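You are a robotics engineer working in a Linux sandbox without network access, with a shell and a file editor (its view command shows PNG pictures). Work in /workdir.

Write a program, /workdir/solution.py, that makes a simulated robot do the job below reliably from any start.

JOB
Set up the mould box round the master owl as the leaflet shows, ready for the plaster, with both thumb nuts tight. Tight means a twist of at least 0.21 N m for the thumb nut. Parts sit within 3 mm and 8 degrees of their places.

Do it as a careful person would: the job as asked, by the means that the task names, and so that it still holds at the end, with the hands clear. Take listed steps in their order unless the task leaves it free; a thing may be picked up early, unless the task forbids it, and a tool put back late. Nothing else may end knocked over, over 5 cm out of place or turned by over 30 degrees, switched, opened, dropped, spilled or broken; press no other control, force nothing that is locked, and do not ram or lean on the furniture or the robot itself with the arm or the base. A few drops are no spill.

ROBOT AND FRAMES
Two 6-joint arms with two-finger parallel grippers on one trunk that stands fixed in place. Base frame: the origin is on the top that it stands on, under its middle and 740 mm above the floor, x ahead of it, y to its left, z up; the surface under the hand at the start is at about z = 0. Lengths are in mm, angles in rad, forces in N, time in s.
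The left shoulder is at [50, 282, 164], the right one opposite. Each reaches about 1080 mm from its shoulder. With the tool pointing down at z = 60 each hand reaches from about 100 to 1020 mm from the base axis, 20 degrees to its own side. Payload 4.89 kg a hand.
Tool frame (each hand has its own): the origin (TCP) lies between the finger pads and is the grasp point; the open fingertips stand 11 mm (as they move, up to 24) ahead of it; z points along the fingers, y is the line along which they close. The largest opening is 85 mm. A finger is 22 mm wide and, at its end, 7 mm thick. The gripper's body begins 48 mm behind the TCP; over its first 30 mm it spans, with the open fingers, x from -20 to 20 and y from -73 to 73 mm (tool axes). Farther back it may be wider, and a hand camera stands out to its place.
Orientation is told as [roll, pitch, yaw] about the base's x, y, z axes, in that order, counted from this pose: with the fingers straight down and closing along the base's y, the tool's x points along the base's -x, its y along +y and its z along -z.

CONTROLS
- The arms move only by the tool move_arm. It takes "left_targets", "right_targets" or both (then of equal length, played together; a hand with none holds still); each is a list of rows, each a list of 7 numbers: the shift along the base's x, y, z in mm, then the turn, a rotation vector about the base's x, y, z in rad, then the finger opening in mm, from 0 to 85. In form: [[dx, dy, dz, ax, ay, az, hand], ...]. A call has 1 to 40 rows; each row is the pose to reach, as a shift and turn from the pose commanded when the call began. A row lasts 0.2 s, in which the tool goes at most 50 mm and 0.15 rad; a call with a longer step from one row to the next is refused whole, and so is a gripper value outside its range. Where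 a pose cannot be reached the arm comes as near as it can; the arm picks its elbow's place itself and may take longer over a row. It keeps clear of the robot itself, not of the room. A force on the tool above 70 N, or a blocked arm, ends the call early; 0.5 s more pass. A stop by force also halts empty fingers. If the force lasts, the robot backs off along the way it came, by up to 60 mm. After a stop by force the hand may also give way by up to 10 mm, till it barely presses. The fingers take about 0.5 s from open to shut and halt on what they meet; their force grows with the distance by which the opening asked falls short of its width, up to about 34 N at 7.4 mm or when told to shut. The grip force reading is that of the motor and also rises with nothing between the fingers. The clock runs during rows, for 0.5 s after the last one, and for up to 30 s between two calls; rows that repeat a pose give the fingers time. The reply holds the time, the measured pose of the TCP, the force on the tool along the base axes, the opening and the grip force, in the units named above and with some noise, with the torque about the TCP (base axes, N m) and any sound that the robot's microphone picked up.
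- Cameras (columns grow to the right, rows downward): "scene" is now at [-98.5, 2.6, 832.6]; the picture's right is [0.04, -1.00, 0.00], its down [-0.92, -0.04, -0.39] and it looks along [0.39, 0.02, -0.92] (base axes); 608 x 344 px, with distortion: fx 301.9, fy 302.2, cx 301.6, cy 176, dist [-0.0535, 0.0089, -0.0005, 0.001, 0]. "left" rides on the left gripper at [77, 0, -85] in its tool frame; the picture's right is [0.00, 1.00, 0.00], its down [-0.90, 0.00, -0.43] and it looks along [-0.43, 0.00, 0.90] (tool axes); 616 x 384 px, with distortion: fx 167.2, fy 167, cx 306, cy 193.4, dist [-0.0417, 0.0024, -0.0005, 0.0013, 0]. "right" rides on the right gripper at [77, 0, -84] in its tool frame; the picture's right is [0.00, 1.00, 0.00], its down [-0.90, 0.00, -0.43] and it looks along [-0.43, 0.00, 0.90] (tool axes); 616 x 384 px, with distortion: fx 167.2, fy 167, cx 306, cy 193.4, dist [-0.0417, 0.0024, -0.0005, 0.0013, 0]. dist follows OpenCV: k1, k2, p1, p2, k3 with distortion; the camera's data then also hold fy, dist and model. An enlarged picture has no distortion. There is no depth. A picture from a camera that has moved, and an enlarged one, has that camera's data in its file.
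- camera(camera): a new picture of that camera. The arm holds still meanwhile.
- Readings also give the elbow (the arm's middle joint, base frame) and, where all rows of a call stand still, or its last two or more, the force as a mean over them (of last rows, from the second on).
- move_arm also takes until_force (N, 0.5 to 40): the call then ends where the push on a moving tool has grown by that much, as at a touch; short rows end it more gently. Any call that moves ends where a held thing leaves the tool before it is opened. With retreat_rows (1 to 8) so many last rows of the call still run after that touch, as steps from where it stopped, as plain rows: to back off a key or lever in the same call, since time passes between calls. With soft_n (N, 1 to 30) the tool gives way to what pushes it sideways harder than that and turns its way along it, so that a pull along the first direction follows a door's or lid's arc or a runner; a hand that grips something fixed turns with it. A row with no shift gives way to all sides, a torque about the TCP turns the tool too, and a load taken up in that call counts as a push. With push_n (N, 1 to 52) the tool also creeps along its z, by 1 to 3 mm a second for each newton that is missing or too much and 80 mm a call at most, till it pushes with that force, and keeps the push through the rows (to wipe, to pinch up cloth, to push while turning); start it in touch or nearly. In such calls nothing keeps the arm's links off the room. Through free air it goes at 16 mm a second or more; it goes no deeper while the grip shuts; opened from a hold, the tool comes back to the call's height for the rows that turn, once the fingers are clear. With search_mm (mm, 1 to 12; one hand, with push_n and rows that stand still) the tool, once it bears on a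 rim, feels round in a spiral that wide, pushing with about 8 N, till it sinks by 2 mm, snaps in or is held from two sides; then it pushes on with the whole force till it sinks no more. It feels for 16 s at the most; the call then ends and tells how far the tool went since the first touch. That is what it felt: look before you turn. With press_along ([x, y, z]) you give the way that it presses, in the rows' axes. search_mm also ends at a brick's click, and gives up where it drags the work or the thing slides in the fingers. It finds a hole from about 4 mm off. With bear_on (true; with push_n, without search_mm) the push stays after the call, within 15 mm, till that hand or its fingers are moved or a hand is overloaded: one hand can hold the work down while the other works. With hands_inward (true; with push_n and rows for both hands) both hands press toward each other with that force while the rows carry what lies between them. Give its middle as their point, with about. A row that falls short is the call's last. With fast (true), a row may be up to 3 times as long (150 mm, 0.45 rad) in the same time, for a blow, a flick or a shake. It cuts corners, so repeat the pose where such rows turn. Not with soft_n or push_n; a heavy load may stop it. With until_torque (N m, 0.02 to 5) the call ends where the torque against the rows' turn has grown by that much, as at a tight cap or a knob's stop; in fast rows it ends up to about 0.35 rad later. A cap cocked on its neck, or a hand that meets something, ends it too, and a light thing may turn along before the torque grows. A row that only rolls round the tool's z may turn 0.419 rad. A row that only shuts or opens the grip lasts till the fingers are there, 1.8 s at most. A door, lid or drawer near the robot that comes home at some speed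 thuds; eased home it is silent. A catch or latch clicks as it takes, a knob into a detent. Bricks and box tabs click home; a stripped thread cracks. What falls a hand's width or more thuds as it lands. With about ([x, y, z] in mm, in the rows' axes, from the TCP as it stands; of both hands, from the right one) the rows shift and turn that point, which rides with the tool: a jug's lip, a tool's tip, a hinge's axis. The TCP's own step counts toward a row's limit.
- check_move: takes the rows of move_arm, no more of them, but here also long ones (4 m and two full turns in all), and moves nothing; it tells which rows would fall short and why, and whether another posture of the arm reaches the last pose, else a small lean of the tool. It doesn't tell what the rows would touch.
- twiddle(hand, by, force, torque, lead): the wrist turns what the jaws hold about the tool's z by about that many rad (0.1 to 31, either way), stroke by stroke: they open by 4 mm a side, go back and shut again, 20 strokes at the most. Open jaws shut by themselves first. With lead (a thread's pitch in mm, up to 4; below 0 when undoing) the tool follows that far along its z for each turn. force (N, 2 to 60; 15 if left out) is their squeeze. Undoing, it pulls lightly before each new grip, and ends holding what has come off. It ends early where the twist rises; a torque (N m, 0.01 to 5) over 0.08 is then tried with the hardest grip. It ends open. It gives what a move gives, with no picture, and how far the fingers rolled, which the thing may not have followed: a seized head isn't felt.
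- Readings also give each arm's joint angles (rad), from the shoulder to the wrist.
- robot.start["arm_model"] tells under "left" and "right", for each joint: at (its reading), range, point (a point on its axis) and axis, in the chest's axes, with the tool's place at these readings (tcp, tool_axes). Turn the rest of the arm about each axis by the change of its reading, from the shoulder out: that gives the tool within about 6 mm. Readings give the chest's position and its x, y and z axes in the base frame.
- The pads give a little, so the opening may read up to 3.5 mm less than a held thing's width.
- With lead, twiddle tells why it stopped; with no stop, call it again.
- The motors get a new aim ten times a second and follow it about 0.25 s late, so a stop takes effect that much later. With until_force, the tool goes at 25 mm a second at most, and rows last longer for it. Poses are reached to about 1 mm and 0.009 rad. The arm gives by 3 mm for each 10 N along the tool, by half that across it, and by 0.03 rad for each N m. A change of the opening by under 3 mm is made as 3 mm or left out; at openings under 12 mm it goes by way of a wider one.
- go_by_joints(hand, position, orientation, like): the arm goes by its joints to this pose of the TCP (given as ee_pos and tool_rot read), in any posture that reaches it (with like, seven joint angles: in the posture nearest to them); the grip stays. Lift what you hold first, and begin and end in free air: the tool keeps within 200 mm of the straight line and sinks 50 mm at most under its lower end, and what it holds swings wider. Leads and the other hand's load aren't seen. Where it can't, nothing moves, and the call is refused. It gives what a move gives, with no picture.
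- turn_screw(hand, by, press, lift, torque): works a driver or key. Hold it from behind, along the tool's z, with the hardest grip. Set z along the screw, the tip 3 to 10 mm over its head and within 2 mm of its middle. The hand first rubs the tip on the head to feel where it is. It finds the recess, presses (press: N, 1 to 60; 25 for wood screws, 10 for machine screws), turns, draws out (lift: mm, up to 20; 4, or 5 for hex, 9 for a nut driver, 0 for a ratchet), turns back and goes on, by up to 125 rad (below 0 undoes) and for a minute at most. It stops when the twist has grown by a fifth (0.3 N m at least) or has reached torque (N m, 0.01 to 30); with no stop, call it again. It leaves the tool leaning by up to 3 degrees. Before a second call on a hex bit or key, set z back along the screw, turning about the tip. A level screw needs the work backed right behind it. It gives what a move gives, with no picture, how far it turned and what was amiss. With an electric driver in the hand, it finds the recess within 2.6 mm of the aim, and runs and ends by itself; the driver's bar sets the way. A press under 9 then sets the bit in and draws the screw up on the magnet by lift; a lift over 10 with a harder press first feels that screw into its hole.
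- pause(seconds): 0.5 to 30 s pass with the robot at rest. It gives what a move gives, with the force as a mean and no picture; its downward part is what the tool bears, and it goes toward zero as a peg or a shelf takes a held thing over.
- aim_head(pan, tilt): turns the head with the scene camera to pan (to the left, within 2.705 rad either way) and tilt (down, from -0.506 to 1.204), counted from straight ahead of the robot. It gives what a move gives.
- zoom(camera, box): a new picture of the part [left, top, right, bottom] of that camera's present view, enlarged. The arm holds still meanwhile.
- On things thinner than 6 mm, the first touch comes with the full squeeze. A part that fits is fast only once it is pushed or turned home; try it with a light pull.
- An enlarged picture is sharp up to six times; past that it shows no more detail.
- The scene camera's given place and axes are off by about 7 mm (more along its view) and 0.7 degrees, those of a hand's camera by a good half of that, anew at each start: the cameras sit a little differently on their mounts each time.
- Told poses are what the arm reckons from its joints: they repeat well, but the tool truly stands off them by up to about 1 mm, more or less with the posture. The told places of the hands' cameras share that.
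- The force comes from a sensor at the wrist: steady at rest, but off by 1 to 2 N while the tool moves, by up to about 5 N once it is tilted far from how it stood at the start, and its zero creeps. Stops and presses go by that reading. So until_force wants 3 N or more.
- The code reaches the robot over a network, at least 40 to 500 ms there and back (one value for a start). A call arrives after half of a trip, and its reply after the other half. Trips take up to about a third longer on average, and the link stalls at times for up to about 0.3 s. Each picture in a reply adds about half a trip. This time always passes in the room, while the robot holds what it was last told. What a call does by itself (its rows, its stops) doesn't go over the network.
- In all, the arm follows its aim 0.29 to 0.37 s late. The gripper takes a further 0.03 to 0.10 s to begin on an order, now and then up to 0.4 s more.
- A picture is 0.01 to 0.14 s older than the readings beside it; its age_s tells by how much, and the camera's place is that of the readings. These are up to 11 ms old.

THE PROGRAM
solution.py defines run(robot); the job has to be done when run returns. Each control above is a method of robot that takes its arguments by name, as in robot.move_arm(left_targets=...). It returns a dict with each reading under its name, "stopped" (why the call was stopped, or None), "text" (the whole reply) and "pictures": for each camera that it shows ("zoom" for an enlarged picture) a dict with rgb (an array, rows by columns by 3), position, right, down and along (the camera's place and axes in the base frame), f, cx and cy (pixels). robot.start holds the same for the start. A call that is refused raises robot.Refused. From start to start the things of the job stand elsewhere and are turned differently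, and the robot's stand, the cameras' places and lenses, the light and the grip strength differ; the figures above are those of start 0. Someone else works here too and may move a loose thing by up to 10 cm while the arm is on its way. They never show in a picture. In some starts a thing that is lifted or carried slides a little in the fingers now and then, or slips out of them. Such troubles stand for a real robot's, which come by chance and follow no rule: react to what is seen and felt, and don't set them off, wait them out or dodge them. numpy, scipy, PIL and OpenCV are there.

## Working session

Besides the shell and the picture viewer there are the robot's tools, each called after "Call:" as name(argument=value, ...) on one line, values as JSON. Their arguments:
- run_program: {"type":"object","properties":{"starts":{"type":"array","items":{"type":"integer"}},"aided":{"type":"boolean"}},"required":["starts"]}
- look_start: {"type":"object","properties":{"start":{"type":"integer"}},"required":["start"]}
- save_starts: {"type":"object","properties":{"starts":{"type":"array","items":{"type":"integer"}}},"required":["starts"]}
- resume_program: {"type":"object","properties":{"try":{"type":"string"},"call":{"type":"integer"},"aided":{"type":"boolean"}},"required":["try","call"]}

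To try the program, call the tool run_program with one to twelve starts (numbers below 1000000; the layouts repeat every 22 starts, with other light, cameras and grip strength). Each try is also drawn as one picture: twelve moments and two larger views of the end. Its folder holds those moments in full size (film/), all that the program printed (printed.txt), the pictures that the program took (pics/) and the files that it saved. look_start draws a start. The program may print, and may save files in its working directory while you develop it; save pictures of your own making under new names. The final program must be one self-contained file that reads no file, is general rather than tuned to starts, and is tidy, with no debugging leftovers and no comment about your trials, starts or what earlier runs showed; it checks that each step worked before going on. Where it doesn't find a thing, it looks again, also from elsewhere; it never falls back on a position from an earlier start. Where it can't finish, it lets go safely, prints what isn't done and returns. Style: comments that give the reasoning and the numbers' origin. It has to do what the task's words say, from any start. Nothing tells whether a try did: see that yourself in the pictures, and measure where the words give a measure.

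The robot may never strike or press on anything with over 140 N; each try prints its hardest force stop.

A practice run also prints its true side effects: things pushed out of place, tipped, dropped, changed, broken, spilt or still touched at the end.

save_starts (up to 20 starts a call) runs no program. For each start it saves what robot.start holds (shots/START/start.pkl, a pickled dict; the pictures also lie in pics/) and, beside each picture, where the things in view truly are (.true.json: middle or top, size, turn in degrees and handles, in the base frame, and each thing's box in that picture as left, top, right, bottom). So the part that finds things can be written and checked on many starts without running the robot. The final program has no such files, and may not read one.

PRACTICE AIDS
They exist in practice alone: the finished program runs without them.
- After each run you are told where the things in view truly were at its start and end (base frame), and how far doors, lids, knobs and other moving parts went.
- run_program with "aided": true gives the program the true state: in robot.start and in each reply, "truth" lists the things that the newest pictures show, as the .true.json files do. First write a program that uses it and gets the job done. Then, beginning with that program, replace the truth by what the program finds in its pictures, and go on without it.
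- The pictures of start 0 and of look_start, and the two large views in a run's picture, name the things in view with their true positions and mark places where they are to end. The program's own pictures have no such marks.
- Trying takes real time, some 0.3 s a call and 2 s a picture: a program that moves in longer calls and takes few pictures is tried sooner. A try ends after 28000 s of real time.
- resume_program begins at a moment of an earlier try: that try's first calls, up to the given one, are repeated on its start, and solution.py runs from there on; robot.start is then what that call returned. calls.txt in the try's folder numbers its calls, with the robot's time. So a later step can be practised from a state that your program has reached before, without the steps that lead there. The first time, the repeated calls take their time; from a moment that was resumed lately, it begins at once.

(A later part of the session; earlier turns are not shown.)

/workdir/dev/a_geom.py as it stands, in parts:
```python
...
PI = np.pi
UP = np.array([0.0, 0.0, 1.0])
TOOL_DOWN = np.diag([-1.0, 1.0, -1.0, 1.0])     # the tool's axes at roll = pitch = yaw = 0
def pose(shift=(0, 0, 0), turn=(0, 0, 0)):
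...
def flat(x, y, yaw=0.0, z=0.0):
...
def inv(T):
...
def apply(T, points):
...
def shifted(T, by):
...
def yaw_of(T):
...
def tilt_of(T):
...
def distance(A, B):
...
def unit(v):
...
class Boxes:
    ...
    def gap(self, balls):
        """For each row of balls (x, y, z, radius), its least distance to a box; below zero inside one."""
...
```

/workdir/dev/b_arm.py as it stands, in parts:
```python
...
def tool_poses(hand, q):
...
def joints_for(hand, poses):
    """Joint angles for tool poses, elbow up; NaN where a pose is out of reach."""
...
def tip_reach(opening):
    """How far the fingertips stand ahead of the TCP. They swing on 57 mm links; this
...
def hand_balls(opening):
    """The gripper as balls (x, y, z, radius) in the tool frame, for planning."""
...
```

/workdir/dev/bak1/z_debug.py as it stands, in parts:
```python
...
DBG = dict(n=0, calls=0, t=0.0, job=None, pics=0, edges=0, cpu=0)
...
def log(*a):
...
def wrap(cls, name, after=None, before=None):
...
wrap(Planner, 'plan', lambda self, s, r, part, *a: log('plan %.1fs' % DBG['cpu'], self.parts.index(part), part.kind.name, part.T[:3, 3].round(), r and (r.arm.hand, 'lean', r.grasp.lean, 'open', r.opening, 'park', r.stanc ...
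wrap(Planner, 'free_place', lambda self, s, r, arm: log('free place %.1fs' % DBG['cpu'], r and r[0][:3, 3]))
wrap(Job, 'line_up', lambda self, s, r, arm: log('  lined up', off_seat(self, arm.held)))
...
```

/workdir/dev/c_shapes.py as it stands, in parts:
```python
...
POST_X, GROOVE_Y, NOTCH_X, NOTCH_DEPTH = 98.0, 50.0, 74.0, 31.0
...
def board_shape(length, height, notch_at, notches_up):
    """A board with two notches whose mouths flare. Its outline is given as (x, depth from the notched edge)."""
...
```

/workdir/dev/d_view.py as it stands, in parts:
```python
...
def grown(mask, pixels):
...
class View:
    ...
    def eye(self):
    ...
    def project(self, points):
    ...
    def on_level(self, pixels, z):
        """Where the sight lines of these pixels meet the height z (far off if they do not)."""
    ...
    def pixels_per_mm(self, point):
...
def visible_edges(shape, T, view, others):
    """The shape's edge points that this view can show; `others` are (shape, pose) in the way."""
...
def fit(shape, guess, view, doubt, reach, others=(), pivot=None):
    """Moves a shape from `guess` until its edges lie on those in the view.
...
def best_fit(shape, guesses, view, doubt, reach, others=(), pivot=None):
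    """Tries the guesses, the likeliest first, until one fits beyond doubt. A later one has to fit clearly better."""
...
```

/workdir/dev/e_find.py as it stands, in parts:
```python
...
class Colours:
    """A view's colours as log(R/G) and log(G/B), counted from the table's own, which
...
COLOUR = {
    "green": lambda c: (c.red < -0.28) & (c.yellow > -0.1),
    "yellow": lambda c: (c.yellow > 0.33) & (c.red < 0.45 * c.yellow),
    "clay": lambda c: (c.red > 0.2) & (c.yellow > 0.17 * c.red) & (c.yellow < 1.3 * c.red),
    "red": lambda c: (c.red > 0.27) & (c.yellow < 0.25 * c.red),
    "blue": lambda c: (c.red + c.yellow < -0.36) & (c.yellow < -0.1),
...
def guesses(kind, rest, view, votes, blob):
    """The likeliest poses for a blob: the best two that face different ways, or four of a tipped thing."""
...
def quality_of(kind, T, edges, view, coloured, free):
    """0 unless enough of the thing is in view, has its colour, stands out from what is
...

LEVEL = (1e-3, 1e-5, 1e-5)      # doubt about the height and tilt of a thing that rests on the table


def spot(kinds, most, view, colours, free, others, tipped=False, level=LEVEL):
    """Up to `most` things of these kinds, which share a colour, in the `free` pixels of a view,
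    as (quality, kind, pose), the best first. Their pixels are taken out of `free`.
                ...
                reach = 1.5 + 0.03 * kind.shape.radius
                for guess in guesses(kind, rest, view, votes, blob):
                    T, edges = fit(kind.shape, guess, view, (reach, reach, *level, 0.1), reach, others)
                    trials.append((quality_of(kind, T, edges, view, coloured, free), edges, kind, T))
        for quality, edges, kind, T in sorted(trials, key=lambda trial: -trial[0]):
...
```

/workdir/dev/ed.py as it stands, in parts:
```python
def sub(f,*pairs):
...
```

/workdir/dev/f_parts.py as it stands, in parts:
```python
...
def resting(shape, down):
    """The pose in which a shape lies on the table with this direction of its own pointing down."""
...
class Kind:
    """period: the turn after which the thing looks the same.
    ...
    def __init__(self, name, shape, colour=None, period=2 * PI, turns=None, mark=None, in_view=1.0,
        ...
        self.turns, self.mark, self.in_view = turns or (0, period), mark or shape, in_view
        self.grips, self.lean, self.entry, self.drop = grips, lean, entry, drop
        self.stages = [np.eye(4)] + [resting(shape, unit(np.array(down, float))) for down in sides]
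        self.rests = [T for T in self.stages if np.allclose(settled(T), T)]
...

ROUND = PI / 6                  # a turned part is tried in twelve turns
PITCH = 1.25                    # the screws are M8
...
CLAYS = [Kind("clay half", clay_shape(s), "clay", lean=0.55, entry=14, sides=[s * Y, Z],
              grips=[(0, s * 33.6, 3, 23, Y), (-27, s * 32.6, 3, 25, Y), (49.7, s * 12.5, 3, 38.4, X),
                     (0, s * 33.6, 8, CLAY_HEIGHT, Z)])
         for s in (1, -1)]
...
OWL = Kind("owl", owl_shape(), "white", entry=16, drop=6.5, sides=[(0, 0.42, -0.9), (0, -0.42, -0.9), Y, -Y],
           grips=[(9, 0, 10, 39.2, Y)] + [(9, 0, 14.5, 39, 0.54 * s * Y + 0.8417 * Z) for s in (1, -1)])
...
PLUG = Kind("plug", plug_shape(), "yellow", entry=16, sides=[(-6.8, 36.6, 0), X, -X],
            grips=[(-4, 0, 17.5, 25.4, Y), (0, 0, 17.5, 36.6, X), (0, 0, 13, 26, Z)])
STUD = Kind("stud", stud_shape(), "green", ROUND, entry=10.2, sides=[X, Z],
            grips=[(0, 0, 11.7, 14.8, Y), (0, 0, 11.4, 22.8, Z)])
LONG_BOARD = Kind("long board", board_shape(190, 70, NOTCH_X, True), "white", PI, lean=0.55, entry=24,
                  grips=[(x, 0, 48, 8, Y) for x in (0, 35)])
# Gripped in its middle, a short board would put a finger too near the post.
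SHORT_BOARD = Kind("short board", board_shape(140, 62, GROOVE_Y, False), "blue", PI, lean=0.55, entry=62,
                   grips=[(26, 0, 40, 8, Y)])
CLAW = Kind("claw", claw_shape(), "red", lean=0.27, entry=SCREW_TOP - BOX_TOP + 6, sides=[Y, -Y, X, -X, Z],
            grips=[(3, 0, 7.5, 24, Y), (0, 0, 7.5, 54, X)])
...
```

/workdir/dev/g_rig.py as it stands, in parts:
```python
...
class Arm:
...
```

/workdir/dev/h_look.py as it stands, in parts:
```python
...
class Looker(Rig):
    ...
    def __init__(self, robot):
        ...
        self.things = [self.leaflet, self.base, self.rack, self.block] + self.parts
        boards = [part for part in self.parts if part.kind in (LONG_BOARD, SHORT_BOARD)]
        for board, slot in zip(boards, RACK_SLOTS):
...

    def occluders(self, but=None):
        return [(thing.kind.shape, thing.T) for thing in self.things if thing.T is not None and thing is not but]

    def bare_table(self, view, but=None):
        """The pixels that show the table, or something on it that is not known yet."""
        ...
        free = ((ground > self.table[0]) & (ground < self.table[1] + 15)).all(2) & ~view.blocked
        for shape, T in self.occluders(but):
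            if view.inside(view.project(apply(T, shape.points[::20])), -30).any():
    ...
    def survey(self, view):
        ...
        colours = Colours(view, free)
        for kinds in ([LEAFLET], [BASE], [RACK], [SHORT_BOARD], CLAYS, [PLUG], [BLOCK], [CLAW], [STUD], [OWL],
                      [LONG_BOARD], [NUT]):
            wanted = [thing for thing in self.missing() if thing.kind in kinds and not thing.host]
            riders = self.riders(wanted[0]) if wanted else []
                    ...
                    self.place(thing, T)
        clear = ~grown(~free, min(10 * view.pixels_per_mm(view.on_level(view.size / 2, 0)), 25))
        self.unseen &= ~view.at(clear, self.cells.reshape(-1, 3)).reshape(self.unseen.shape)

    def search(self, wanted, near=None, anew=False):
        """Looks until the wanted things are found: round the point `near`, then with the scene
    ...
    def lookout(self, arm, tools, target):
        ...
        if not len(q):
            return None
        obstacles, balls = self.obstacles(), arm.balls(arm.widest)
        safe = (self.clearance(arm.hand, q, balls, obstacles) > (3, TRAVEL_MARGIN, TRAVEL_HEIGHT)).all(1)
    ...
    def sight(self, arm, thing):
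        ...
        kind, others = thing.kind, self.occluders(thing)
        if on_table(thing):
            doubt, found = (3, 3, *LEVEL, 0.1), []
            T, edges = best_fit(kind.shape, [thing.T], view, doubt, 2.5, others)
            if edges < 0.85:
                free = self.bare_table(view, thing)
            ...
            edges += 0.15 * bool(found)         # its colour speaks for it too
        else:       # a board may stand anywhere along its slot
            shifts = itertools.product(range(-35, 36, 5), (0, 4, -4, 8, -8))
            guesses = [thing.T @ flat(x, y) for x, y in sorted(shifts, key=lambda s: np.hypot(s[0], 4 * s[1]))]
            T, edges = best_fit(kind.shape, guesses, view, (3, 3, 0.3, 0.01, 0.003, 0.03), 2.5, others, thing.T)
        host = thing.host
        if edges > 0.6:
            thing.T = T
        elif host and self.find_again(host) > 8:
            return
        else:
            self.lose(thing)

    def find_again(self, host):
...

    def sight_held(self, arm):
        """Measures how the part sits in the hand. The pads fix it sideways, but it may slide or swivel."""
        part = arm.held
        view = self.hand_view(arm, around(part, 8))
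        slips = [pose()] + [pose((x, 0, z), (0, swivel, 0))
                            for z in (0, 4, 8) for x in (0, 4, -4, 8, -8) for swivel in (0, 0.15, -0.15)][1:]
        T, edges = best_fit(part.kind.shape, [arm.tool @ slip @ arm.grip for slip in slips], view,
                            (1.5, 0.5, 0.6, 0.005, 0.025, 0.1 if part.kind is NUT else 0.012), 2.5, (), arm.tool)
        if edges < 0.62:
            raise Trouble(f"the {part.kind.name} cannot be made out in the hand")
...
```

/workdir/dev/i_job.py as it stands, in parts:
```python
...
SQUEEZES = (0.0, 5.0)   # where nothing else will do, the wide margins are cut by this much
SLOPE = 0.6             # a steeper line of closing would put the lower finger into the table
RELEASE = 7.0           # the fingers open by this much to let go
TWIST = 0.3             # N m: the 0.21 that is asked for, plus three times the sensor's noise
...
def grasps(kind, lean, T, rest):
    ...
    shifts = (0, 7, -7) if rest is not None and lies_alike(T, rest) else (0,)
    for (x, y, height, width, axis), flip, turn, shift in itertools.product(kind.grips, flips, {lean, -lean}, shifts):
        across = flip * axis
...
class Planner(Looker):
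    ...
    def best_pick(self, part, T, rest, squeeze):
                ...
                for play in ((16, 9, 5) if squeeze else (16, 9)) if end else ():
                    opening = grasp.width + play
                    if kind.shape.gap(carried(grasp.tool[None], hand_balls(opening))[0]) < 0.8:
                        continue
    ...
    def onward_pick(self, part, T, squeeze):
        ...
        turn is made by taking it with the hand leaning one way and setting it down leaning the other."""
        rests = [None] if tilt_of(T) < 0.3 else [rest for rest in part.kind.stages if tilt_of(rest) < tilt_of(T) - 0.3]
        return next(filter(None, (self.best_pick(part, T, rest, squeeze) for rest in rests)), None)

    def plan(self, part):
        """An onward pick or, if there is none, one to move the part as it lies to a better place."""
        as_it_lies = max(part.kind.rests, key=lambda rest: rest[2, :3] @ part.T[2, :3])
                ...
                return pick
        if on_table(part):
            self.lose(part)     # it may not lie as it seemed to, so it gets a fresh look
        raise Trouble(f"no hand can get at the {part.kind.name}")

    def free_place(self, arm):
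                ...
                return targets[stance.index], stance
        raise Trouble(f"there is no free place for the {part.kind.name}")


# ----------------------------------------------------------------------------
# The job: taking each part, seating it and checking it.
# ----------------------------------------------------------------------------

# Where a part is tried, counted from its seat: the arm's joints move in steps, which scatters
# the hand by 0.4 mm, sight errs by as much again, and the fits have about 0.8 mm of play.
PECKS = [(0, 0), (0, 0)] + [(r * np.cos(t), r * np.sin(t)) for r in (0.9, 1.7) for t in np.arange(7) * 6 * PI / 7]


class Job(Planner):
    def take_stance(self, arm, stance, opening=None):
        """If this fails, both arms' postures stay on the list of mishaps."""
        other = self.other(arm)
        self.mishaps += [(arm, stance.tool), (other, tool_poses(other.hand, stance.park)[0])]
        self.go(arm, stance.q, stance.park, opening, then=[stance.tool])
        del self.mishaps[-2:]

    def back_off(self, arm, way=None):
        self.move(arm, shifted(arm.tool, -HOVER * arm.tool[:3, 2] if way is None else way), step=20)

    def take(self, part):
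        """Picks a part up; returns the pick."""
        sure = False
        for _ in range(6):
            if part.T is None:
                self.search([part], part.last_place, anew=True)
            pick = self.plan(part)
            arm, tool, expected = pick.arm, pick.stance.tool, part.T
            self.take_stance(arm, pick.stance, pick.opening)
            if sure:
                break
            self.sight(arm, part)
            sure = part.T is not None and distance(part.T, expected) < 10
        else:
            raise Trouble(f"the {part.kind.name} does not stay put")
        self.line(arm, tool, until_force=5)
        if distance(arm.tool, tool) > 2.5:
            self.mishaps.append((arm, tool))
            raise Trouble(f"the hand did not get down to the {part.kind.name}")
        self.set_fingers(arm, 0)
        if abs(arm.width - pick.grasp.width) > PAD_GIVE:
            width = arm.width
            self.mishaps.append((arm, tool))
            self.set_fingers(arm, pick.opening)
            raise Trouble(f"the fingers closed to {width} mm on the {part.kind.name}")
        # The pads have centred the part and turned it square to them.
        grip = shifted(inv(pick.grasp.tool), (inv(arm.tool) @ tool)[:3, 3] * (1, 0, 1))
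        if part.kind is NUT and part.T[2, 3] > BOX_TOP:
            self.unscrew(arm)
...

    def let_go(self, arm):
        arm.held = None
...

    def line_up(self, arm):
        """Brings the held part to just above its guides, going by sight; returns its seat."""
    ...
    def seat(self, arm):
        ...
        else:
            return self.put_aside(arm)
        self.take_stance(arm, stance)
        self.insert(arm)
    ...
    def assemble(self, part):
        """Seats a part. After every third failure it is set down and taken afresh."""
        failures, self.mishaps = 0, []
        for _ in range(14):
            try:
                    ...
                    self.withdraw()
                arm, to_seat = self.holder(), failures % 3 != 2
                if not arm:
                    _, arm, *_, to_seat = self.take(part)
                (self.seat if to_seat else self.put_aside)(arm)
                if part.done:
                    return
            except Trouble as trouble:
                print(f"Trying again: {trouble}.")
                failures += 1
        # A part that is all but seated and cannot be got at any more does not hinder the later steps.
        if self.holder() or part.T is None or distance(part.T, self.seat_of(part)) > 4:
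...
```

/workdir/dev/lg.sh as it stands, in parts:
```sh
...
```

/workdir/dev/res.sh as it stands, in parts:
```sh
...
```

```bash
cd /workdir/dev; cat tl.py ed.py build.sh dl.sh sm.sh; cat ev.py | head -40; cp -r /workdir/dev /tmp/devbak3 2>/dev/null; mkdir -p bak3; cp [a-i]_*.py z_debug.py bak3/
```

```text
import pickle,sys,glob,time
from PIL import Image
def load(*mods):
    g=sys._getframe(1).f_globals
    for m in mods: exec(compile(open(f'/workdir/dev/{m}.py').read(),m,'exec'),g)
def sheet(ims,cols,path='/tmp/a.png',sc=1):
    import numpy as np,cv2
    h=max(i.shape[0] for i in ims);w=max(i.shape[1] for i in ims);rows=(len(ims)+cols-1)//cols
    W=np.zeros((h*rows,w*cols,3),np.uint8)
    for k,i in enumerate(ims): W[k//cols*h:k//cols*h+i.shape[0],k%cols*w:k%cols*w+i.shape[1]]=i
    Image.fromarray(cv2.resize(W,None,fx=sc,fy=sc,interpolation=cv2.INTER_AREA)).save(path)
def dots(im,uv,c=(255,0,255)):
    import numpy as np,cv2
    for u in uv: cv2.circle(im,tuple(int(round(x*8)) for x in np.clip(u,-1e4,1e4)),6,c,-1,cv2.LINE_AA,3)
def dview(run,call):
    """the saved debug view of a call; needs a_geom..d_view loaded in the caller"""
    import numpy as np,cv2
    g=sys._getframe(1).f_globals
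    f=sorted(glob.glob(f'/workdir/runs/{run}*/d{call:03d}_*.pkl'))[0]; d=pickle.load(open(f,'rb'))
    v=g['View'](cv2.imdecode(d['png'],1)[...,::-1].copy(),d['T'],d['f'],d['centre']+0.5)
    v.blocked=np.unpackbits(d['blocked'])[:v.blocked.size].reshape(v.blocked.shape)>0
    return v,d
def sub(f,*pairs):
    s=open(f).read()
    for a,b in zip(pairs[::2],pairs[1::2]):
        assert s.count(a)==1,(f,s.count(a),a[:70])
        s=s.replace(a,b)
    open(f,'w').write(s)
def between(f,a,b,new):
    s=open(f).read(); i=s.index(a); j=s.index(b,i) if b else len(s)
    open(f,'w').write(s[:i]+new+s[j:])
#!/bin/bash
cd /workdir/dev; cat a_geom.py b_arm.py c_shapes.py d_view.py e_find.py f_parts.py g_rig.py h_look.py i_job.py "$@" > ../solution.py; python -c "
import runpy,time;t=time.time();runpy.run_path('../solution.py');print('built',round(time.time()-t,1),'s')"; wc -l ../solution.py
#!/bin/bash
# dl.sh RUN [from] [to]: the recovery story only
./lg.sh $1 $2 $3 | grep "DROP\|TROUBLE\|sight\|CHECK [0-9]\|survey\|free place\|Error\|leant\|plan.*ASIDE\|PECKS [2-9]\|PECKS 1[0-9]" | grep -v "slipped out\|found \[\]" | sed "s/'open.*\], //; s/off seat.*//; s/ [0-9]*s\]/]/; s/ [0-9.]*s / /; s/'//g; s/array//; s/([^|()]*|[^()]*)//; s/-0\. /0 /g; s/\. / /g; s/\.\]/]/g; s/  */ /g; s/missing \[\]//; s/, down.*//" | awk '{k=$0; sub(/^[^ ]* /,"",k); if (k!=a && k!=b) print; b=a; a=k}' | grep -v "sight.*\[ *0 0 -1\] q \(1\|0.[89]\)" | cut -c1-110
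#!/bin/bash
# sm.sh RUN: troubles and worst checks of each start
for d in /workdir/runs/$1*; do echo "== $(basename $d) $(grep END $d/log.txt | cut -d' ' -f3-)"; grep "TROUBLE\|leant\|Error\|REFUSED\|heard" $d/log.txt | sed 's/ [0-9]*s\]/]/; s/move_arm.*|//' | cut -c1-130 | head -${N:-8}
python - $d <<'P'
import sys,re
L=open(sys.argv[1]+'/log.txt').read()
c=[(max(abs(float(x)) for x in m[2].split()),m[0],m[1]) for m in re.findall(r'CHECK (\d+) [a-z ]+ (\w+) \(([^|]*)\|',L)]
print('  worst check',max(c) if c else None,'pecks',[int(x) for x in re.findall(r'PECKS (\d+)',L) if int(x)>1],'aside',L.count('free place'))
P
done
# replays saved close views through the present code: ev.py RUNGLOB KINDGLOB [v]
from off import *
import collections,re
load(*ALL)
J=layout(0,globals()); D=collections.defaultdict(list); last={}
_bf=best_fit
def best_fit(*a,**k):
    r=_bf(*a,**k); last['e']=r[1]; return r
for f in sorted(sum([glob.glob(f'../runs/{r}*/d*{k}*.pkl') for r in sys.argv[1].split(',') for k in sys.argv[2].split(',')],[])):
    name=f.split('/')[3]; what=name.split('_')[1].split('.')[0]
    if what=='survey': continue
    d=pickle.load(open(f,'rb')); v=View(cv2.imdecode(d['png'],1)[...,::-1].copy(),d['T'],d['f'],d['centre']+0.5)
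    v.blocked=np.unpackbits(d['blocked'])[:v.blocked.size].reshape(v.blocked.shape)>0
    if not d['focus'] or not d['before']: continue
    t=J.things[d['focus'][0]]; after=d['things'][d['focus'][0]][1]
    for th,T in zip(J.things,d['before']): th.T=T; th.host=None
    J.set_table((-140,-700),(760,700)); J.hand_view=lambda *a:v; J.withdraw=J.find_again=lambda *a:0
    h=min(d['arms'],key=lambda h:np.linalg.norm(d['arms'][h][0][:3,3]-v.eye)); arm=J.arms[h]; arm.tool=d['arms'][h][0]; arm.held=None; t0=time.time()
    try:
        if what=='sight': J.sight(arm,t)
        elif what=='base': J.sight_base(arm)
        elif what=='held': arm.held=t; arm.grip=inv(arm.tool)@t.T; J.sight_held(arm)
        elif what=='check': J.sits(arm,t)
    except Trouble: t.T=None
    diff=99 if (t.T is None)!=(after is None) else 0 if after is None else np.abs(apply(t.kind.like(t.T,after),t.kind.shape.cloud)-apply(after,t.kind.shape.cloud)).max()
    D[what,t.kind.name].append((last['e'],time.time()-t0))
    if diff>1.2 or len(sys.argv)>3 or last['e']<0.68: print(f[8:-4],'e %.2f diff %.1f %.1fs'%(last['e'],diff,time.time()-t0), t.T is not None and -t.T[2,:3],flush=True)
for k,v in sorted(D.items()): v=np.array(v); print(k,len(v),'e p50/p10/min',np.percentile(v[:,0],(50,10,0)),'t max %.1f'%v[:,1].max())
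```

```bash
cd /workdir/dev; cat > /tmp/t1.py <<'E'
from off import *
load(*ALL)
J=job_from('026_start28',383,globals())
b=J.parts[10]; J.lose(b); kind=b.kind
ims=[]
for call in (448,402,417):
    v,d=dview('026_start28',call)
    free=J.bare_table(v,J.rack); c=Colours(v,free); coloured=COLOUR[kind.colour](c)
    votes = cv2.blur(np.where(free, np.where(coloured, 1, -1), 0).astype(np.float32), (3, 3))
    t0=time.time(); R=[]
    for *blob, area in cv2.connectedComponentsWithStats((votes > 0.3).astype(np.uint8))[2][1:]:
        scale = v.pixels_per_mm(v.on_level(np.add(blob[:2], np.divide(blob[2:], 2)), 0))
        if area < 0.12 * (kind.mark.radius * scale) ** 2: continue
        for h in (0,18):
          for k in range(9):
            a=k*PI/8; rest=shifted(resting(kind.shape,np.array([0,np.sin(a),-np.cos(a)])),h*UP)
            for g in guesses(kind,rest,v,votes,blob):
                T,e=fit(kind.shape,g,v,(8,8,8,.15,.15,.15),8,J.occluders())
                T,e=fit(kind.shape,T,v,(8,8,8,.15,.15,.15),4,J.occluders())
                R.append((quality_of(kind,T,e,v,coloured,free),e,h,k,T))
    R.sort(key=lambda r:-r[0]); print(call,time.time()-t0)
    for q,e,h,k,T in R[:6]: print('  %.2f %.2f'%(q,e),h,k,apply(T,kind.shape.middle),-T[2,:3])
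    im=v.rgb.copy(); im[~free]//=2
    if R: T=R[0][-1]; dots(im,v.project(apply(T,visible_edges(kind.shape,T,v,J.occluders())[0])))
    ims.append(im)
sheet(ims,3,sc=.8)
E
PYTHONPATH=.:$PYTHONPATH python /tmp/t1.py
```

```text
448 18.194565773010254
  0.70 0.97 18 2 [289.25 180.37  34.29] [-0.09  0.81 -0.58]
  0.70 0.97 0 3 [289.25 180.37  34.29] [-0.09  0.81 -0.58]
  0.70 0.97 18 2 [289.25 180.37  34.29] [-0.09  0.81 -0.58]
  0.70 0.97 0 2 [289.25 180.37  34.28] [-0.09  0.81 -0.58]
  0.70 0.65 18 8 [244.61 200.42  34.64] [0.01 0.1  0.99]
  0.69 0.80 18 4 [285.05 180.29  26.1 ] [ 0.01  0.98 -0.19]
402 12.18986701965332
  0.39 1.00 18 4 [284.19 184.23  10.84] [-0.01  0.95 -0.33]
  0.39 1.00 0 3 [284.06 184.16  10.66] [-0.02  0.94 -0.33]
  0.38 0.98 0 3 [284.03 184.17  10.47] [-0.02  0.94 -0.34]
  0.34 0.59 18 1 [296.8  182.45  36.16] [-0.15  0.47 -0.87]
  0.34 0.56 0 1 [295.35 185.64  15.25] [-0.21  0.44 -0.87]
  0.34 0.59 18 1 [296.78 182.45  36.13] [-0.15  0.47 -0.87]
417 4.0628931522369385
  0.00 0.36 0 0 [237.28 198.42  37.07] [ 0.04 -0.16 -0.99]
  0.00 0.49 0 0 [297.62 217.33  24.62] [ 0.11 -0.04 -0.99]
  0.00 0.39 0 1 [279.74 223.31  39.42] [-0.01  0.39 -0.92]
  0.00 0.51 0 1 [248.19 190.89  37.67] [-0.2   0.33 -0.92]
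  0.00 0.36 0 1 [251.42 195.18  32.82] [-0.1   0.34 -0.94]
  0.00 0.56 0 1 [312.06 235.62  17.57] [ 0.13 -0.   -0.99]
```

View /tmp/a.png

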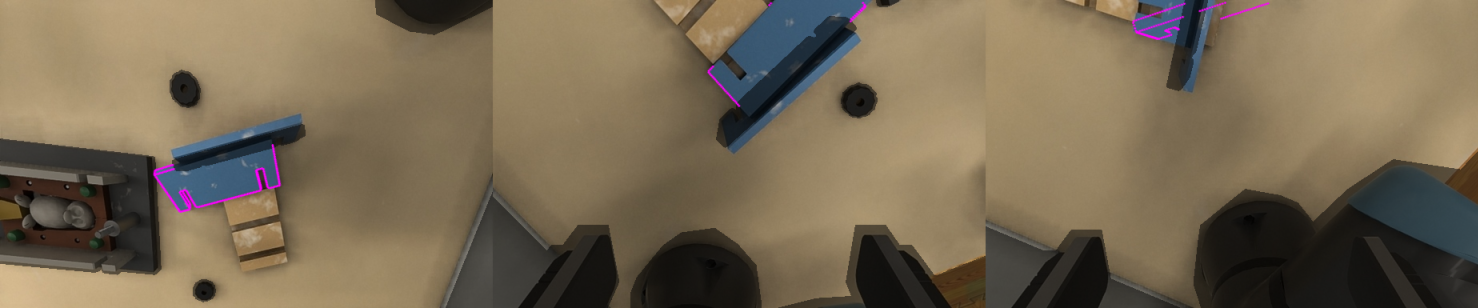

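```bash
cd /workdir/dev; cat > /tmp/p.py <<'E'
from ed import *
sub('e_find.py',
'''LEVEL = (1e-3, 1e-5, 1e-5)      # doubt about the height and tilt of a thing that rests on the table


def spot(kinds, most, view, colours, free, others, tipped=False, level=LEVEL):''',
'''LEVEL = (1e-3, 1e-5, 1e-5)      # doubt about the height and tilt of a thing that rests on the table
LOOSE = (8, 0.15, 0.15)         # and of one that lies or leans on other things


def spot(kinds, most, view, colours, free, others, tipped=False, level=LEVEL):''',
'''                for guess in guesses(kind, rest, view, votes, blob):
                    T, edges = fit(kind.shape, guess, view, (reach, reach, *level, 0.1), reach, others)
''','''                for T in guesses(kind, rest, view, votes, blob):
                    for off in (2 * reach, reach) if level is LOOSE else (reach,):
                        T, edges = fit(kind.shape, T, view, (off, off, *level, 0.1), off, others)
''')
sub('f_parts.py',
'''        self.grips, self.lean, self.entry, self.drop = grips, lean, entry, drop
''','''        self.grips, self.spare_grips, self.lean, self.entry, self.drop = grips, [], lean, entry, drop
''',
'''ROUND = PI / 6 ''','''class Board(Kind):
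    """A board that falls may lean at any angle, low on the rack or high on the base. It is
    then taken wherever it is free, by its faces or by its long edges, and handed over."""

    def __init__(self, name, colour, length, height, notch_at, notches_up, **more):
        shape = board_shape(length, height, notch_at, notches_up)
        super().__init__(name, shape, colour, PI, lean=0.55, sides=[Y, -Y], **more)
        self.length = length
        self.rests = [shifted(resting(shape, (0, np.sin(roll), -np.cos(roll))), floor * UP)
                      for roll in np.arange(9) * PI / 8 for floor in (9, 50)]
        self.spare_grips = [(x, 0, height / 2, width, axis) for x in np.linspace(-1, 1, 7) * (length / 2 - 9)
                            for width, axis in ((8, Y), (height, Z))]


ROUND = PI / 6 ''',
'''LONG_BOARD = Kind("long board", board_shape(190, 70, NOTCH_X, True), "white", PI, lean=0.55, entry=24,
                  grips=[(x, 0, 48, 8, Y) for x in (0, 35)])
''','''LONG_BOARD = Board("long board", "white", 190, 70, NOTCH_X, True, entry=24, grips=[(x, 0, 48, 8, Y) for x in (0, 35)])
''',
'''SHORT_BOARD = Kind("short board", board_shape(140, 62, GROOVE_Y, False), "blue", PI, lean=0.55, entry=62,
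                   grips=[(26, 0, 40, 8, Y)])
''','''SHORT_BOARD = Board("short board", "blue", 140, 62, GROOVE_Y, False, entry=62, grips=[(26, 0, 40, 8, Y)])
BOARDS = [LONG_BOARD, SHORT_BOARD]
''')
sub('h_look.py',
'''part.kind in (LONG_BOARD, SHORT_BOARD)]''','''part.kind in BOARDS]''',
'''    def occluders(self, but=None):
        return [(thing.kind.shape, thing.T) for thing in self.things if thing.T is not None and thing is not but]

    def bare_table(self, view, but=None):''','''    def occluders(self, *but):
        return [(thing.kind.shape, thing.T) for thing in self.things if thing.T is not None and thing not in but]

    def bare_table(self, view, *but):''',
'self.occluders(but):','self.occluders(*but):',
'''        for kinds in ([LEAFLET], [BASE], [RACK], [SHORT_BOARD], CLAYS, [PLUG], [BLOCK], [CLAW], [STUD], [OWL],
                      [LONG_BOARD], [NUT]):
''','''        for kinds in ([LEAFLET], [BASE], [RACK], CLAYS, [PLUG], [BLOCK], [CLAW], [STUD], [OWL], [NUT]):
''',
'''        clear = ~grown(~free, min(10''','''        for board in self.missing():
            if board.kind in BOARDS and not board.host:
                self.find_fallen(board, view, colours)
        clear = ~grown(~free, min(10''',
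'''    def search(self, wanted''','''    def find_fallen(self, board, view, colours):
        """Looks for a board out of its slot. It may lie on other things, and may have pushed the
        other boards aslant; only those, the owl and the leaflet can be mistaken for it."""
        for other in self.placed():
            if other.host is self.rack:
                T, edges = self.refit(other, view)
                if edges > 0.6:
                    other.T, other.berth = T, inv(self.rack.T) @ T
        free = self.bare_table(view, *(thing for thing in self.things if thing.kind not in (*BOARDS, OWL, LEAFLET)))
        for _, _, board.T in spot([board.kind], 1, view, colours, free, self.occluders(), True, LOOSE):
            break

    def search(self, wanted''',
'''        if on_table(thing):
            doubt, found''','''        if on_table(thing) and kind not in BOARDS:
            doubt, found''',
'''        else:       # a board may stand anywhere along its slot
            shifts = itertools.product(range(-35, 36, 5), (0, 4, -4, 8, -8))
            guesses = [thing.T @ flat(x, y) for x, y in sorted(shifts, key=lambda s: np.hypot(s[0], 4 * s[1]))]
            T, edges = best_fit(kind.shape, guesses, view, (3, 3, 0.3, 0.01, 0.003, 0.03), 2.5, others, thing.T)
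        host = thing.host
        if edges > 0.6:
            thing.T = T
        elif host and self.find_again(host) > 8:
            return
        else:
            self.lose(thing)
''','''        else:
            T, edges = self.refit(thing, view)
        if edges > 0.6:
            thing.T = T
        # A board that is not in its slot, and was never lost, has most likely been moved with the rack.
        elif not (thing.host and thing.last_place is None and self.find_again(thing.host) > 8):
            self.lose(thing)

    def refit(self, thing, view):
        """The pose of a thing that rests on others, and the share of its edges that the view bears out.
        A board may stand anywhere along its slot, and lean in it by up to 0.16 rad."""
        shape, others = thing.kind.shape, self.occluders(thing)
        shifts = sorted(itertools.product(range(-35, 36, 5), (0, 4, -4, 8, -8)), key=lambda s: np.hypot(s[0], 4 * s[1]))
        guesses = [thing.T @ flat(x, y) for x, y in shifts]
        guesses[1:1] = [thing.T @ pose(turn=roll * X) for roll in (0.08, -0.08, 0.16, -0.16)]
        T, edges = best_fit(shape, guesses, view, (3, 3, 0.3, 0.01, 0.003, 0.03), 2.5, others, thing.T)
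        if edges > 0.85:
            return T, edges
        return max((T, edges), best_fit(shape, [T, thing.T], view, (4, 4, *LOOSE, 0.1), 4, others), key=lambda f: f[1])
''',
'''    def sight_held(self, arm):
        """Measures how the part sits in the hand. The pads fix it sideways, but it may slide or swivel."""
        part = arm.held
        view = self.hand_view(arm, around(part, 8))
''','''    def sight_held(self, arm, by=None):
        """Measures how the part sits in the hand, as that hand sees it or the other one, `by`.
        The pads fix it sideways, but it may slide or swivel."""
        part = arm.held
        view = self.hand_view(by or arm, around(part, 8))
        doubt = (3, 3, 3, 0.1, 0.1, 0.03) if by else (1.5, 0.5, 0.6, 0.005, 0.025, 0.1 if part.kind is NUT else 0.012)
''',
'''view,
                            (1.5, 0.5, 0.6, 0.005, 0.025, 0.1 if part.kind is NUT else 0.012), 2.5, (), arm.tool)''',
'''view, doubt,
                            4 if by else 2.5, (), arm.tool)''')
sub('i_job.py',
'''SLOPE = 0.6             # a steeper line of closing would put the lower finger into the table''',
'''SLOPE = 0.75            # the sine of the steepest line of closing: at over 45 degrees, one of two ways always serves''',
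'''    for (x, y, height, width, axis), flip, turn, shift in itertools.product(kind.grips, flips, {lean, -lean}, shifts):''',
'''    grips = rest is not None and kind.spare_grips or kind.grips
    for (x, y, height, width, axis), flip, turn, shift in itertools.product(grips, flips, {lean, -lean}, shifts):''',
'''                    opening = grasp.width + play
''','''                    opening = min(grasp.width + play, 85)
''',
'''        rests = [None] if tilt_of(T) < 0.3 else [rest for rest in part.kind.stages if tilt_of(rest) < tilt_of(T) - 0.3]
''','''        rests = [rest for rest in part.kind.stages if tilt_of(rest) < tilt_of(T) - 0.3 and part.kind not in BOARDS]
''',
'''for rest in rests)), None)''','''for rest in rests or [None])), None)''',
'''        """An onward pick or, if there is none, one to move the part as it lies to a better place."""''',
'''        """An onward pick or, if there is none, one to take the part as it lies; or None."""''',
'''        if on_table(part):
            self.lose(part)     # it may not lie as it seemed to, so it gets a fresh look
        raise Trouble(f"no hand can get at the {part.kind.name}")
''','''        return None
''',
'''        raise Trouble(f"there is no free place for the {part.kind.name}")
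''','''        raise Trouble(f"there is no free place for the {part.kind.name}")

    def meeting(self, giver):
        """Where the other hand can take the held board so as to seat it.
        Returns the giver's stance, the taker's grasp and the joints at the start of its approach."""
        part, taker, obstacles, choices = giver.held, self.other(giver), self.obstacles(), []
        kind, back = part.kind, pose((0, 0, -HOVER))
        places = np.array([flat(x, 0, yaw, z) for x in (380, 500) for z in (170, 250) for yaw in np.arange(24) * PI / 12])
        for grasp in (grasp for lean in LEANS[:3] for grasp in grasps(kind, lean, np.eye(4), None)):
            end = self.seating_stance(taker, part, grasp.tool, grasp.width, SQUEEZES[-1])
            for alike in kind.alike if end else ():
                # The board is tilted so that both hands lean equally far.
                mine, its = inv(giver.grip), alike @ grasp.tool
                boards = places @ resting(kind.shape, unit(mine[:3, 2] + its[:3, 2]))
                q = np.stack([joints_for(arm.hand, boards @ tool @ way)
                              for arm, tool in ((giver, mine), (taker, its)) for way in (np.eye(4), back)], 1)
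                q = q[np.abs(q[:, ::2] - q[:, 1::2]).max((1, 2)) < 1]       # also drops those out of reach
                if not len(q):
                    continue
                spare = np.minimum.reduce(
                    [self.clearance(arm.hand, q[:, i], arm.balls(), obstacles).min(1) - TRAVEL_MARGIN
                     for i, arm in enumerate((giver, giver, taker, taker))]
                    + [self.apart(giver, q[:, i], hand_balls(85), q[:, j]) for i, j in ((0, 2), (0, 3), (1, 2))])
                merit = (end.merit + np.minimum(spare, 20) / 2 - self.effort(giver, q[:, 0])
                         - self.ill_luck(taker, tool_poses(taker.hand, q[:, 2]), 45))
                if best := self.posture(giver, q[:, :1], giver.balls(), np.where(spare > 0, merit, -np.inf)):
                    merit, i, park = best
                    stance = Stance(merit, i, tool_poses(giver.hand, q[i, 0])[0], q[i, 0], park)
                    choices.append((stance, grasp._replace(tool=its), q[i, 3]))
        if not choices:
            raise Trouble(f"the {kind.name} cannot be handed over")
        return max(choices, key=lambda choice: choice[0].merit)

    def shove_for(self, part):
        """How a shut hand can push a board along itself by its end: (arm, stance, way), or None."""
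        choices, (_, things) = [], self.obstacles(part)
        for arm, T in itertools.product(self.arms.values(), part.T @ part.kind.alike):
            # The fingers come down 10 mm behind the board, and reach 5 mm under the middle of its end.
            way = unit(T[:3, 0] * (1, 1, 0)) * (SHOVE + 10)
            behind, ahead = (apply(T, part.kind.shape.middle + side * part.kind.length / 2 * X) for side in (-1, 1))
            start = flat(*behind[:2], yaw_of(T), max(behind[2] - 5, 2) + tip_reach(0)) @ flat(-21, 0)
            tools = [start @ flat(0, 0, yaw) @ TOOL_DOWN for yaw in np.arange(4) * PI / 2]
            tools = [tool for tool in tools if self.stance(arm, [shifted(tool, way)], [-way], 0, part, SQUEEZES[-1])]
            if stance := tools and self.table_stance(arm, part, tools, 0, SQUEEZES[-1]):
                room = things.gap(np.array([[(*(ahead + share * way), 0) for share in (0.5, 1)]]))[0]
                choices.append((stance.merit + room, arm, stance, way))
        return max(choices, key=lambda choice: choice[0])[1:] if choices else None
''',
'''RELEASE = 7.0 ''','''SHOVE = 45.0            # a board pushed this far past its neighbour has room for the fingers at its end
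RELEASE = 7.0 ''',
'''            pick = self.plan(part)
''','''            if not (pick := self.plan(part)):
                self.unblock(part)
                raise Trouble(f"no hand could get at the {part.kind.name}")
''',
'''        self.line(arm, tool, until_force=5)
        if distance(arm.tool, tool) > 2.5:
            self.mishaps.append((arm, tool))
            raise Trouble(f"the hand did not get down to the {part.kind.name}")
        self.set_fingers(arm, 0)
        if abs(arm.width - pick.grasp.width) > PAD_GIVE:
            width = arm.width
            self.mishaps.append((arm, tool))
            self.set_fingers(arm, pick.opening)
            raise Trouble(f"the fingers closed to {width} mm on the {part.kind.name}")
        # The pads have centred the part and turned it square to them.
        grip = shifted(inv(pick.grasp.tool), (inv(arm.tool) @ tool)[:3, 3] * (1, 0, 1))
''','''        grip = self.close_on(arm, part, pick.grasp, tool)
''',
'''    def let_go(self, arm):''','''    def close_on(self, arm, part, grasp, tool):
        """Goes in to the tool pose and shuts the fingers; returns the part's pose in the hand."""
        opening = arm.opening
        self.mishaps.append((arm, tool))
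        self.line(arm, tool, until_force=5)
        if distance(arm.tool, tool) > 2.5:
            raise Trouble(f"the hand did not get down to the {part.kind.name}")
        self.set_fingers(arm, 0)
        if abs((width := arm.width) - grasp.width) > PAD_GIVE:
            self.set_fingers(arm, opening)
            raise Trouble(f"the fingers closed to {width} mm on the {part.kind.name}")
        self.mishaps.pop()
        # The pads have centred the part and turned it square to them.
        return shifted(inv(grasp.tool), (inv(arm.tool) @ tool)[:3, 3] * (1, 0, 1))

    def unblock(self, part):
        """A fallen board that leans on another is pushed along until its end stands out.
        It gets a fresh look, as does any part on the table, which may not lie as it seemed to."""
        fallen = part.kind in BOARDS and not part.host and distance(part.T, self.seat_of(part)) > 30
        if shove := fallen and self.shove_for(part):
            arm, stance, way = shove
            self.take_stance(arm, stance, 0)
            if not self.line(arm, stance.tool, until_force=4)["stopped"]:
                self.line(arm, shifted(stance.tool, way), step=5, until_force=5)
                self.line(arm, shifted(arm.tool, -5 * unit(way)))
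            self.back_off(arm)
        if fallen or on_table(part):
            self.lose(part)

    def let_go(self, arm):''',
'''    def line_up(self, arm):''','''    def hand_over(self, giver):
        """Passes the held board to the other hand, which takes it as it is needed in the seat."""
        part, taker = giver.held, self.other(giver)
        stance, grasp, q = self.meeting(giver)
        self.take_stance(giver, stance)
        self.mishaps.append((taker, part.T @ grasp.tool))
        self.travel(taker, q, grasp.width + 32, then=[part.T @ grasp.tool])
        self.sight_held(giver, taker)
        self.mishaps.pop()
        try:
            taker.grip = self.close_on(taker, part, grasp, part.T @ grasp.tool)
            taker.held, taker.gripped = part, max(grasp.width, taker.width)
            self.let_go(giver)
        finally:
            self.back_off(giver if taker.held else taker)

    def regrip(self, arm):
        """A board is too thin to be stood on the table."""
        (self.hand_over if arm.held.kind in BOARDS else self.put_aside)(arm)

    def line_up(self, arm):''',
'''            return self.put_aside(arm)
''','''            return self.regrip(arm)
''',
'''After every third failure it is set down and taken afresh."""
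        failures, self.mishaps = 0, []
''','''After every third failure it is gripped afresh."""
        failures, to_seat, self.mishaps = 0, True, []
''',
'''                arm, to_seat = self.holder(), failures % 3 != 2
                if not arm:
                    _, arm, *_, to_seat = self.take(part)
                (self.seat if to_seat else self.put_aside)(arm)
                if part.done:
                    return
            except Trouble as trouble:
                print(f"Trying again: {trouble}.")
                failures += 1
''','''                if not self.holder():
                    to_seat = self.take(part).to_seat
                (self.seat if to_seat else self.regrip)(self.holder())
                if part.done:
                    return
                to_seat = True
            except Trouble as trouble:
                print(f"Trying again: {trouble}.")
                failures += 1
                to_seat = failures % 3 != 2
''')
E
PYTHONPATH=.:$PYTHONPATH python /tmp/p.py
cat > /tmp/t1.py <<'E'
from off import *
load(*ALL)
J=job_from('026_start28',383,globals())
b=J.parts[10]; J.lose(b); kind=b.kind
v,d=dview('026_start28',448); t0=time.time(); J.survey(v); print(time.time()-t0, apply(b.T,kind.shape.middle), -b.T[2,:3], apply(J.parts[11].T,kind.shape.middle), -J.parts[11].T[2,:3])
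t0=time.time(); p=J.plan(b); print(time.time()-t0, p and (p.merit,p.arm.hand,p.grasp,p.opening,p.to_seat))
t0=time.time(); s=J.shove_for(b); print(time.time()-t0, s and (s[0].hand,s[1].tool[:3,3],s[2]))
if p:
    a=p.arm; a.held,a.grip,a.gripped=b,inv(p.grasp.tool),p.grasp.width; a.opening=0
    t0=time.time(); m=J.meeting(a); print(time.time()-t0,m)
E
PYTHONPATH=.:$PYTHONPATH python /tmp/t1.py
```

```text
11.743273973464966 [289.15 180.34  34.35] [-0.09  0.81 -0.57] [253.41 202.98  36.52] [ 0.   -0.19 -0.98]
0.5734963417053223 (np.float64(24.762112760823584), 'right', Grasp(tool=array([[  0.99,  -0.  ,  -0.11, -58.95],
       [  0.11,  -0.  ,   0.99, -20.76],
       [ -0.  ,  -1.  ,   0.  ,  31.  ],
       [  0.  ,   0.  ,   0.  ,   1.  ]]), width=62, offset=np.float64(61.0)), 78, False)
0.1954669952392578 ('right', array([266.03, 268.04,  60.42]), array([ 14.02, -53.18,  -0.  ]))
1.1894423961639404 (Stance(merit=np.float64(9.537117889873823), index=np.int64(6), tool=array([[ -0.43,   0.6 ,  -0.67, 396.93],
       [  0.89,   0.43,  -0.18, -64.63],
       [  0.18,  -0.67,  -0.72, 210.95],
       [  0.  ,   0.  ,   0.  ,   1.  ]]), q=array([0.46, 0.42, 1.4 , 1.06, 1.43, 1.46]), park=array([-0.05, -0.1 ,  1.6 ,  1.5 ,  1.57,  0.  ])), Grasp(tool=array([[-0.97,  0.  , -0.26, 32.39],
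       [ 0.  ,  1.  ,  0.  ,  0.  ],
       [ 0.26,  0.  , -0.97, 66.83],
       [ 0.  ,  0.  ,  0.  ,  1.  ]]), width=8, offset=np.float64(26.0)), array([ 1.17, -0.02,  1.94,  2.06,  2.33,  2.84]))
```

```bash
cd /workdir/dev; cat > /tmp/p.py <<'E'
from ed import *
sub('z_debug.py',"wrap(Planner, 'free_place',","""wrap(Planner, 'meeting', lambda self, s, r, arm: log('meeting %.1fs' % DBG['cpu'], r and (round(r[0].merit, 1), r[0].tool[:3, 3], r[1].tool[:3, 2])))
wrap(Planner, 'shove_for', lambda self, s, r, part: log('SHOVE', r and (r[0].hand, r[1].tool[:3, 3], r[2])))
wrap(Looker, 'find_fallen', lambda self, s, r, b, *a: log('fallen %.1fs' % DBG['cpu'], b.T is not None and (apply(b.T, b.kind.shape.middle), -b.T[2, :3]), 'q %.2f' % DBG['edges']))
wrap(Planner, 'free_place',""")
E
PYTHONPATH=.:$PYTHONPATH python /tmp/p.py; sed -i 's/free place\\|Error/free place\\|meeting\\|SHOVE\\|fallen\\|Error/' dl.sh; ./res.sh 026_start28 383
```

```text
built 0.4 s
2204 ../solution.py
/workdir/runs/026_start28/state_383.pkl
```

Call:
resume_program(try="026_start28", call=383, aided=true)

```text
start 28: the program ran to its end; ended at 1208 s after 226 calls; force stops 0; side effects: none; picture: runs/027_start28/film.png
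truly, at the start (base frame, mm): mould base middle [331.0, -37.0, 57.0], turned -96.0 degrees; long mould board middle [349.0, 227.0, 41.0], turned -76.0 degrees; short mould board middle [259.0, 205.0, 37.0], turned -76.0 degrees; long mould board middle [393.0, 238.0, 41.0], turned -76.0 degrees; short mould board middle [304.0, 216.0, 37.0], turned -76.0 degrees; clay bed half middle [192.0, -488.0, 8.0], turned -107.0 degrees; clay bed half middle [253.0, -297.0, 8.0], turned -93.0 degrees; master owl middle [170.0, -92.0, 19.0], turned 59.0 degrees; register stud middle [572.0, -429.0, 12.0], turned 39.0 degrees; register stud middle [455.0, -27.0, 12.0], turned -47.0 degrees; register stud middle [84.0, -162.0, 12.0], turned 100.0 degrees; register stud middle [468.0, -88.0, 12.0], turned -59.0 degrees; clamp claw middle [334.0, -280.0, 9.0], turned 48.0 degrees; clamp claw middle [341.0, -468.0, 9.0], turned -109.0 degrees; thumb nut middle [197.0, 143.0, 9.0], turned 11.0 degrees; thumb nut middle [458.0, 147.0, 9.0], turned -72.0 degrees
truly, at the end (base frame, mm): mould base middle [330.0, -37.0, 57.0], turned -96.0 degrees; long mould board middle [280.0, -32.0, 49.0], turned -96.0 degrees; short mould board middle [337.0, 36.0, 53.0], turned 174.0 degrees; long mould board middle [380.0, -42.0, 49.0], turned -96.0 degrees; short mould board middle [323.0, -111.0, 53.0], turned -6.0 degrees; clay bed half middle [308.0, -35.0, 30.0], turned -96.0 degrees; clay bed half middle [353.0, -39.0, 30.0], turned -96.0 degrees; master owl middle [331.0, -26.0, 41.0], turned -95.0 degrees; pouring plug middle [325.0, -87.0, 35.0], turned -96.0 degrees; register stud middle [359.0, -90.0, 40.0], turned 71.0 degrees; register stud middle [293.0, -83.0, 40.0],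 turned -21.0 degrees; register stud middle [369.0, 13.0, 40.0], turned 54.0 degrees; register stud middle [303.0, 20.0, 40.0], turned -60.0 degrees; clamp claw middle [320.0, -125.0, 87.0], turned -96.0 degrees; clamp claw middle [340.0, 52.0, 87.0], turned 84.0 degrees; thumb nut middle [320.0, -134.0, 104.0], turned -63.0 degrees
The mould box is set up, with both thumb nuts tight.
[609] END 1208 s xxxxxxxxxxxxxxxx
```

```bash
cd /workdir/dev; ./lg.sh 027 383 450
```

```text
[383 0s] plan 0.2s 10 short board [304. 216. 6.] ('right', 'lean', 0.0, 'open', 24, 'park', [-0.05, 1.6], 'seat', 'down', array([-0., 0., -1.]))
[386 504s] sight short board LOST q 0.58
[386 504s] look_at [304.44 216.22 0. ]
[389 509s] fallen 10.3s (array([289.67, 181.76, 34.05]), array([-0.09, 0.81, -0.57])) q 0.73
[389 509s] survey 10.3s found [('short board', 314, 190)] missing []
[389 509s] plan 0.6s 10 short board [314. 190. 16.] ('right', 'lean', 0.61, 'open', 78, 'park', [-0.05, 1.6], 'ASIDE', 'down', array([-0.09, 0.81, -0.57]))
[392 522s] sight short board (0.26 -0.78 0.01 | -3 -2 -5)[-0.1 0.82 -0.57] q 0.92
[392 522s] plan 0.6s 10 short board [314. 190. 17.] ('right', 'lean', 0.61, 'open', 78, 'park', [-0.05, 1.6], 'ASIDE', 'down', array([-0.1 , 0.82, -0.57]))
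[395 528s] {uf: 5} z 45.80 F [-0.8, -1.2, 0.0] M [0.17, -0.07, -0.09] w 78.3 | 
[397 532s] TROUBLE the fingers closed to 0.0 mm on the short board
[398 535s] {uf: 15} z 87.70 F [-1.2, -1.2, -0.6] M [0.16, -0.05, -0.11] w 78.3 | 
[398 535s] plan 0.6s 10 short board [314. 190. 17.] ('left', 'lean', 0.61, 'open', 78, 'park', [-0.45, 1.6], 'ASIDE', 'down', array([-0.1 , 0.82, -0.57]))
[398 535s] route 3 0.3s
[405 547s] sight short board LOST q 0.58
[405 547s] look_at [314.13 190.12 0. ]
[408 555s] fallen 15.9s (array([284.53, 185.54, 35.99]), array([-0.23, 0.81, -0.54])) q 0.65
[408 555s] survey 16.0s found [('short board', 309, 196)] missing []
[408 555s] plan 0.6s 10 short board [309. 196. 19.] ('left', 'lean', 0.57, 'open', 78, 'park', [-0.45, 1.6], 'ASIDE', 'down', array([-0.23, 0.81, -0.54]))
[411 576s] sight short board (-0.11 0.80 -0.57 | 4 1 14)[-0.22 0.81 -0.54] q 0.90
[411 576s] plan 0.7s 10 short board [309. 196. 18.] ('left', 'lean', 0.57, 'open', 78, 'park', [-0.45, 1.6], 'ASIDE', 'down', array([-0.22, 0.81, -0.54]))
[414 582s] {uf: 5} z 42.40 F [-0.1, 0.1, 0.6] M [0.03, -0.08, -0.02] w 78.0 | 
[415 583s] {} z 42.00 F [0.4, 0.3, 1.0] M [0.01, -0.04, -0.04] w 0.0 | row 1: the held thing left the tool
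[416 585s] TROUBLE the fingers closed to 0.0 mm on the short board
[417 588s] {uf: 15} z 84.60 F [-0.3, 0.7, 1.0] M [-0.07, -0.11, 0.0] w 78.0 | 
[417 588s] plan 0.8s 10 short board [309. 196. 18.] ('left', 'lean', 0.57, 'open', 78, 'park', [-0.45, 1.6], 'ASIDE', 'down', array([-0.22, 0.81, -0.54]))
[420 590s] sight short board LOST q 0.19
[420 590s] look_at [308.5 195.99 0. ]
[423 598s] fallen 8.0s (array([321.97, 186.44, 19.31]), array([-0.23, 0.97, -0.01])) q 0.85
[423 598s] survey 8.0s found [('short board', 353, 191)] missing []
[423 598s] plan 0.6s 10 short board [353. 191. 19.] ('left', 'lean', 0.01, 'open', 78, 'park', [-0.45, 1.6], 'ASIDE', 'down', array([-0.23, 0.97, -0.01]))
[426 609s] sight short board (0.06 -1.04 -0.47 | -9 2 -3)[-0.24 0.97 -0. ] q 0.95
[426 609s] plan 0.6s 10 short board [353. 191. 20.] ('left', 'lean', 0.0, 'open', 78, 'park', [-0.45, 1.6], 'ASIDE', 'down', array([-0.24, 0.97, -0. ]))
[429 616s] {uf: 5} z 47.30 F [0.1, -0.1, 0.4] M [0.0, 0.0, -0.01] w 78.0 | 
[430 617s] grip 62.1 33.6 [0.9, -0.3, 0.6]
[431 619s] meeting 1.2s (np.float64(9.9), array([318.03, 21.17, 203.83]), array([ 0.26, -0. , -0.97]))
[436 628s] held (-1.83 2.24 -1.06 | -28 -12 -26) e 0.87 w 62.1 off seat (-46.07 -120.32 151.16 | -801 162 -375)
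[437 632s] {uf: 5} z 218.30 F [1.5, 1.8, 2.3] M [-0.44, 0.2, 0.15] w 40.0 | 
[438 633s] grip 8.1 33.6 [1.6, 2.6, 2.2]
[438 633s] let go at (-46.25 -120.54 150.96 | -801 162 -375)
[445 643s] base (0.24 -0.31 0.12 | 2 -0 -0) z -0.21 e 0.90
[446 643s] held (-0.02 0.03 3.15 | -0 75 1) e 0.94 w 8.1 off seat (5.30 0.01 87.17 | 1 -83 -4)
[448 645s] base (-0.09 0.22 0.30 | -0 0 0) z 0.09 e 0.88
[449 645s] held (0.86 -0.02 -0.30 | 0 -18 -2) e 0.88 w 8.1 off seat (-0.53 -0.04 68.31 | -1 21 1)
[450 647s] lined up (0.12 -0.08 65.33 | 1 -1 2)
```

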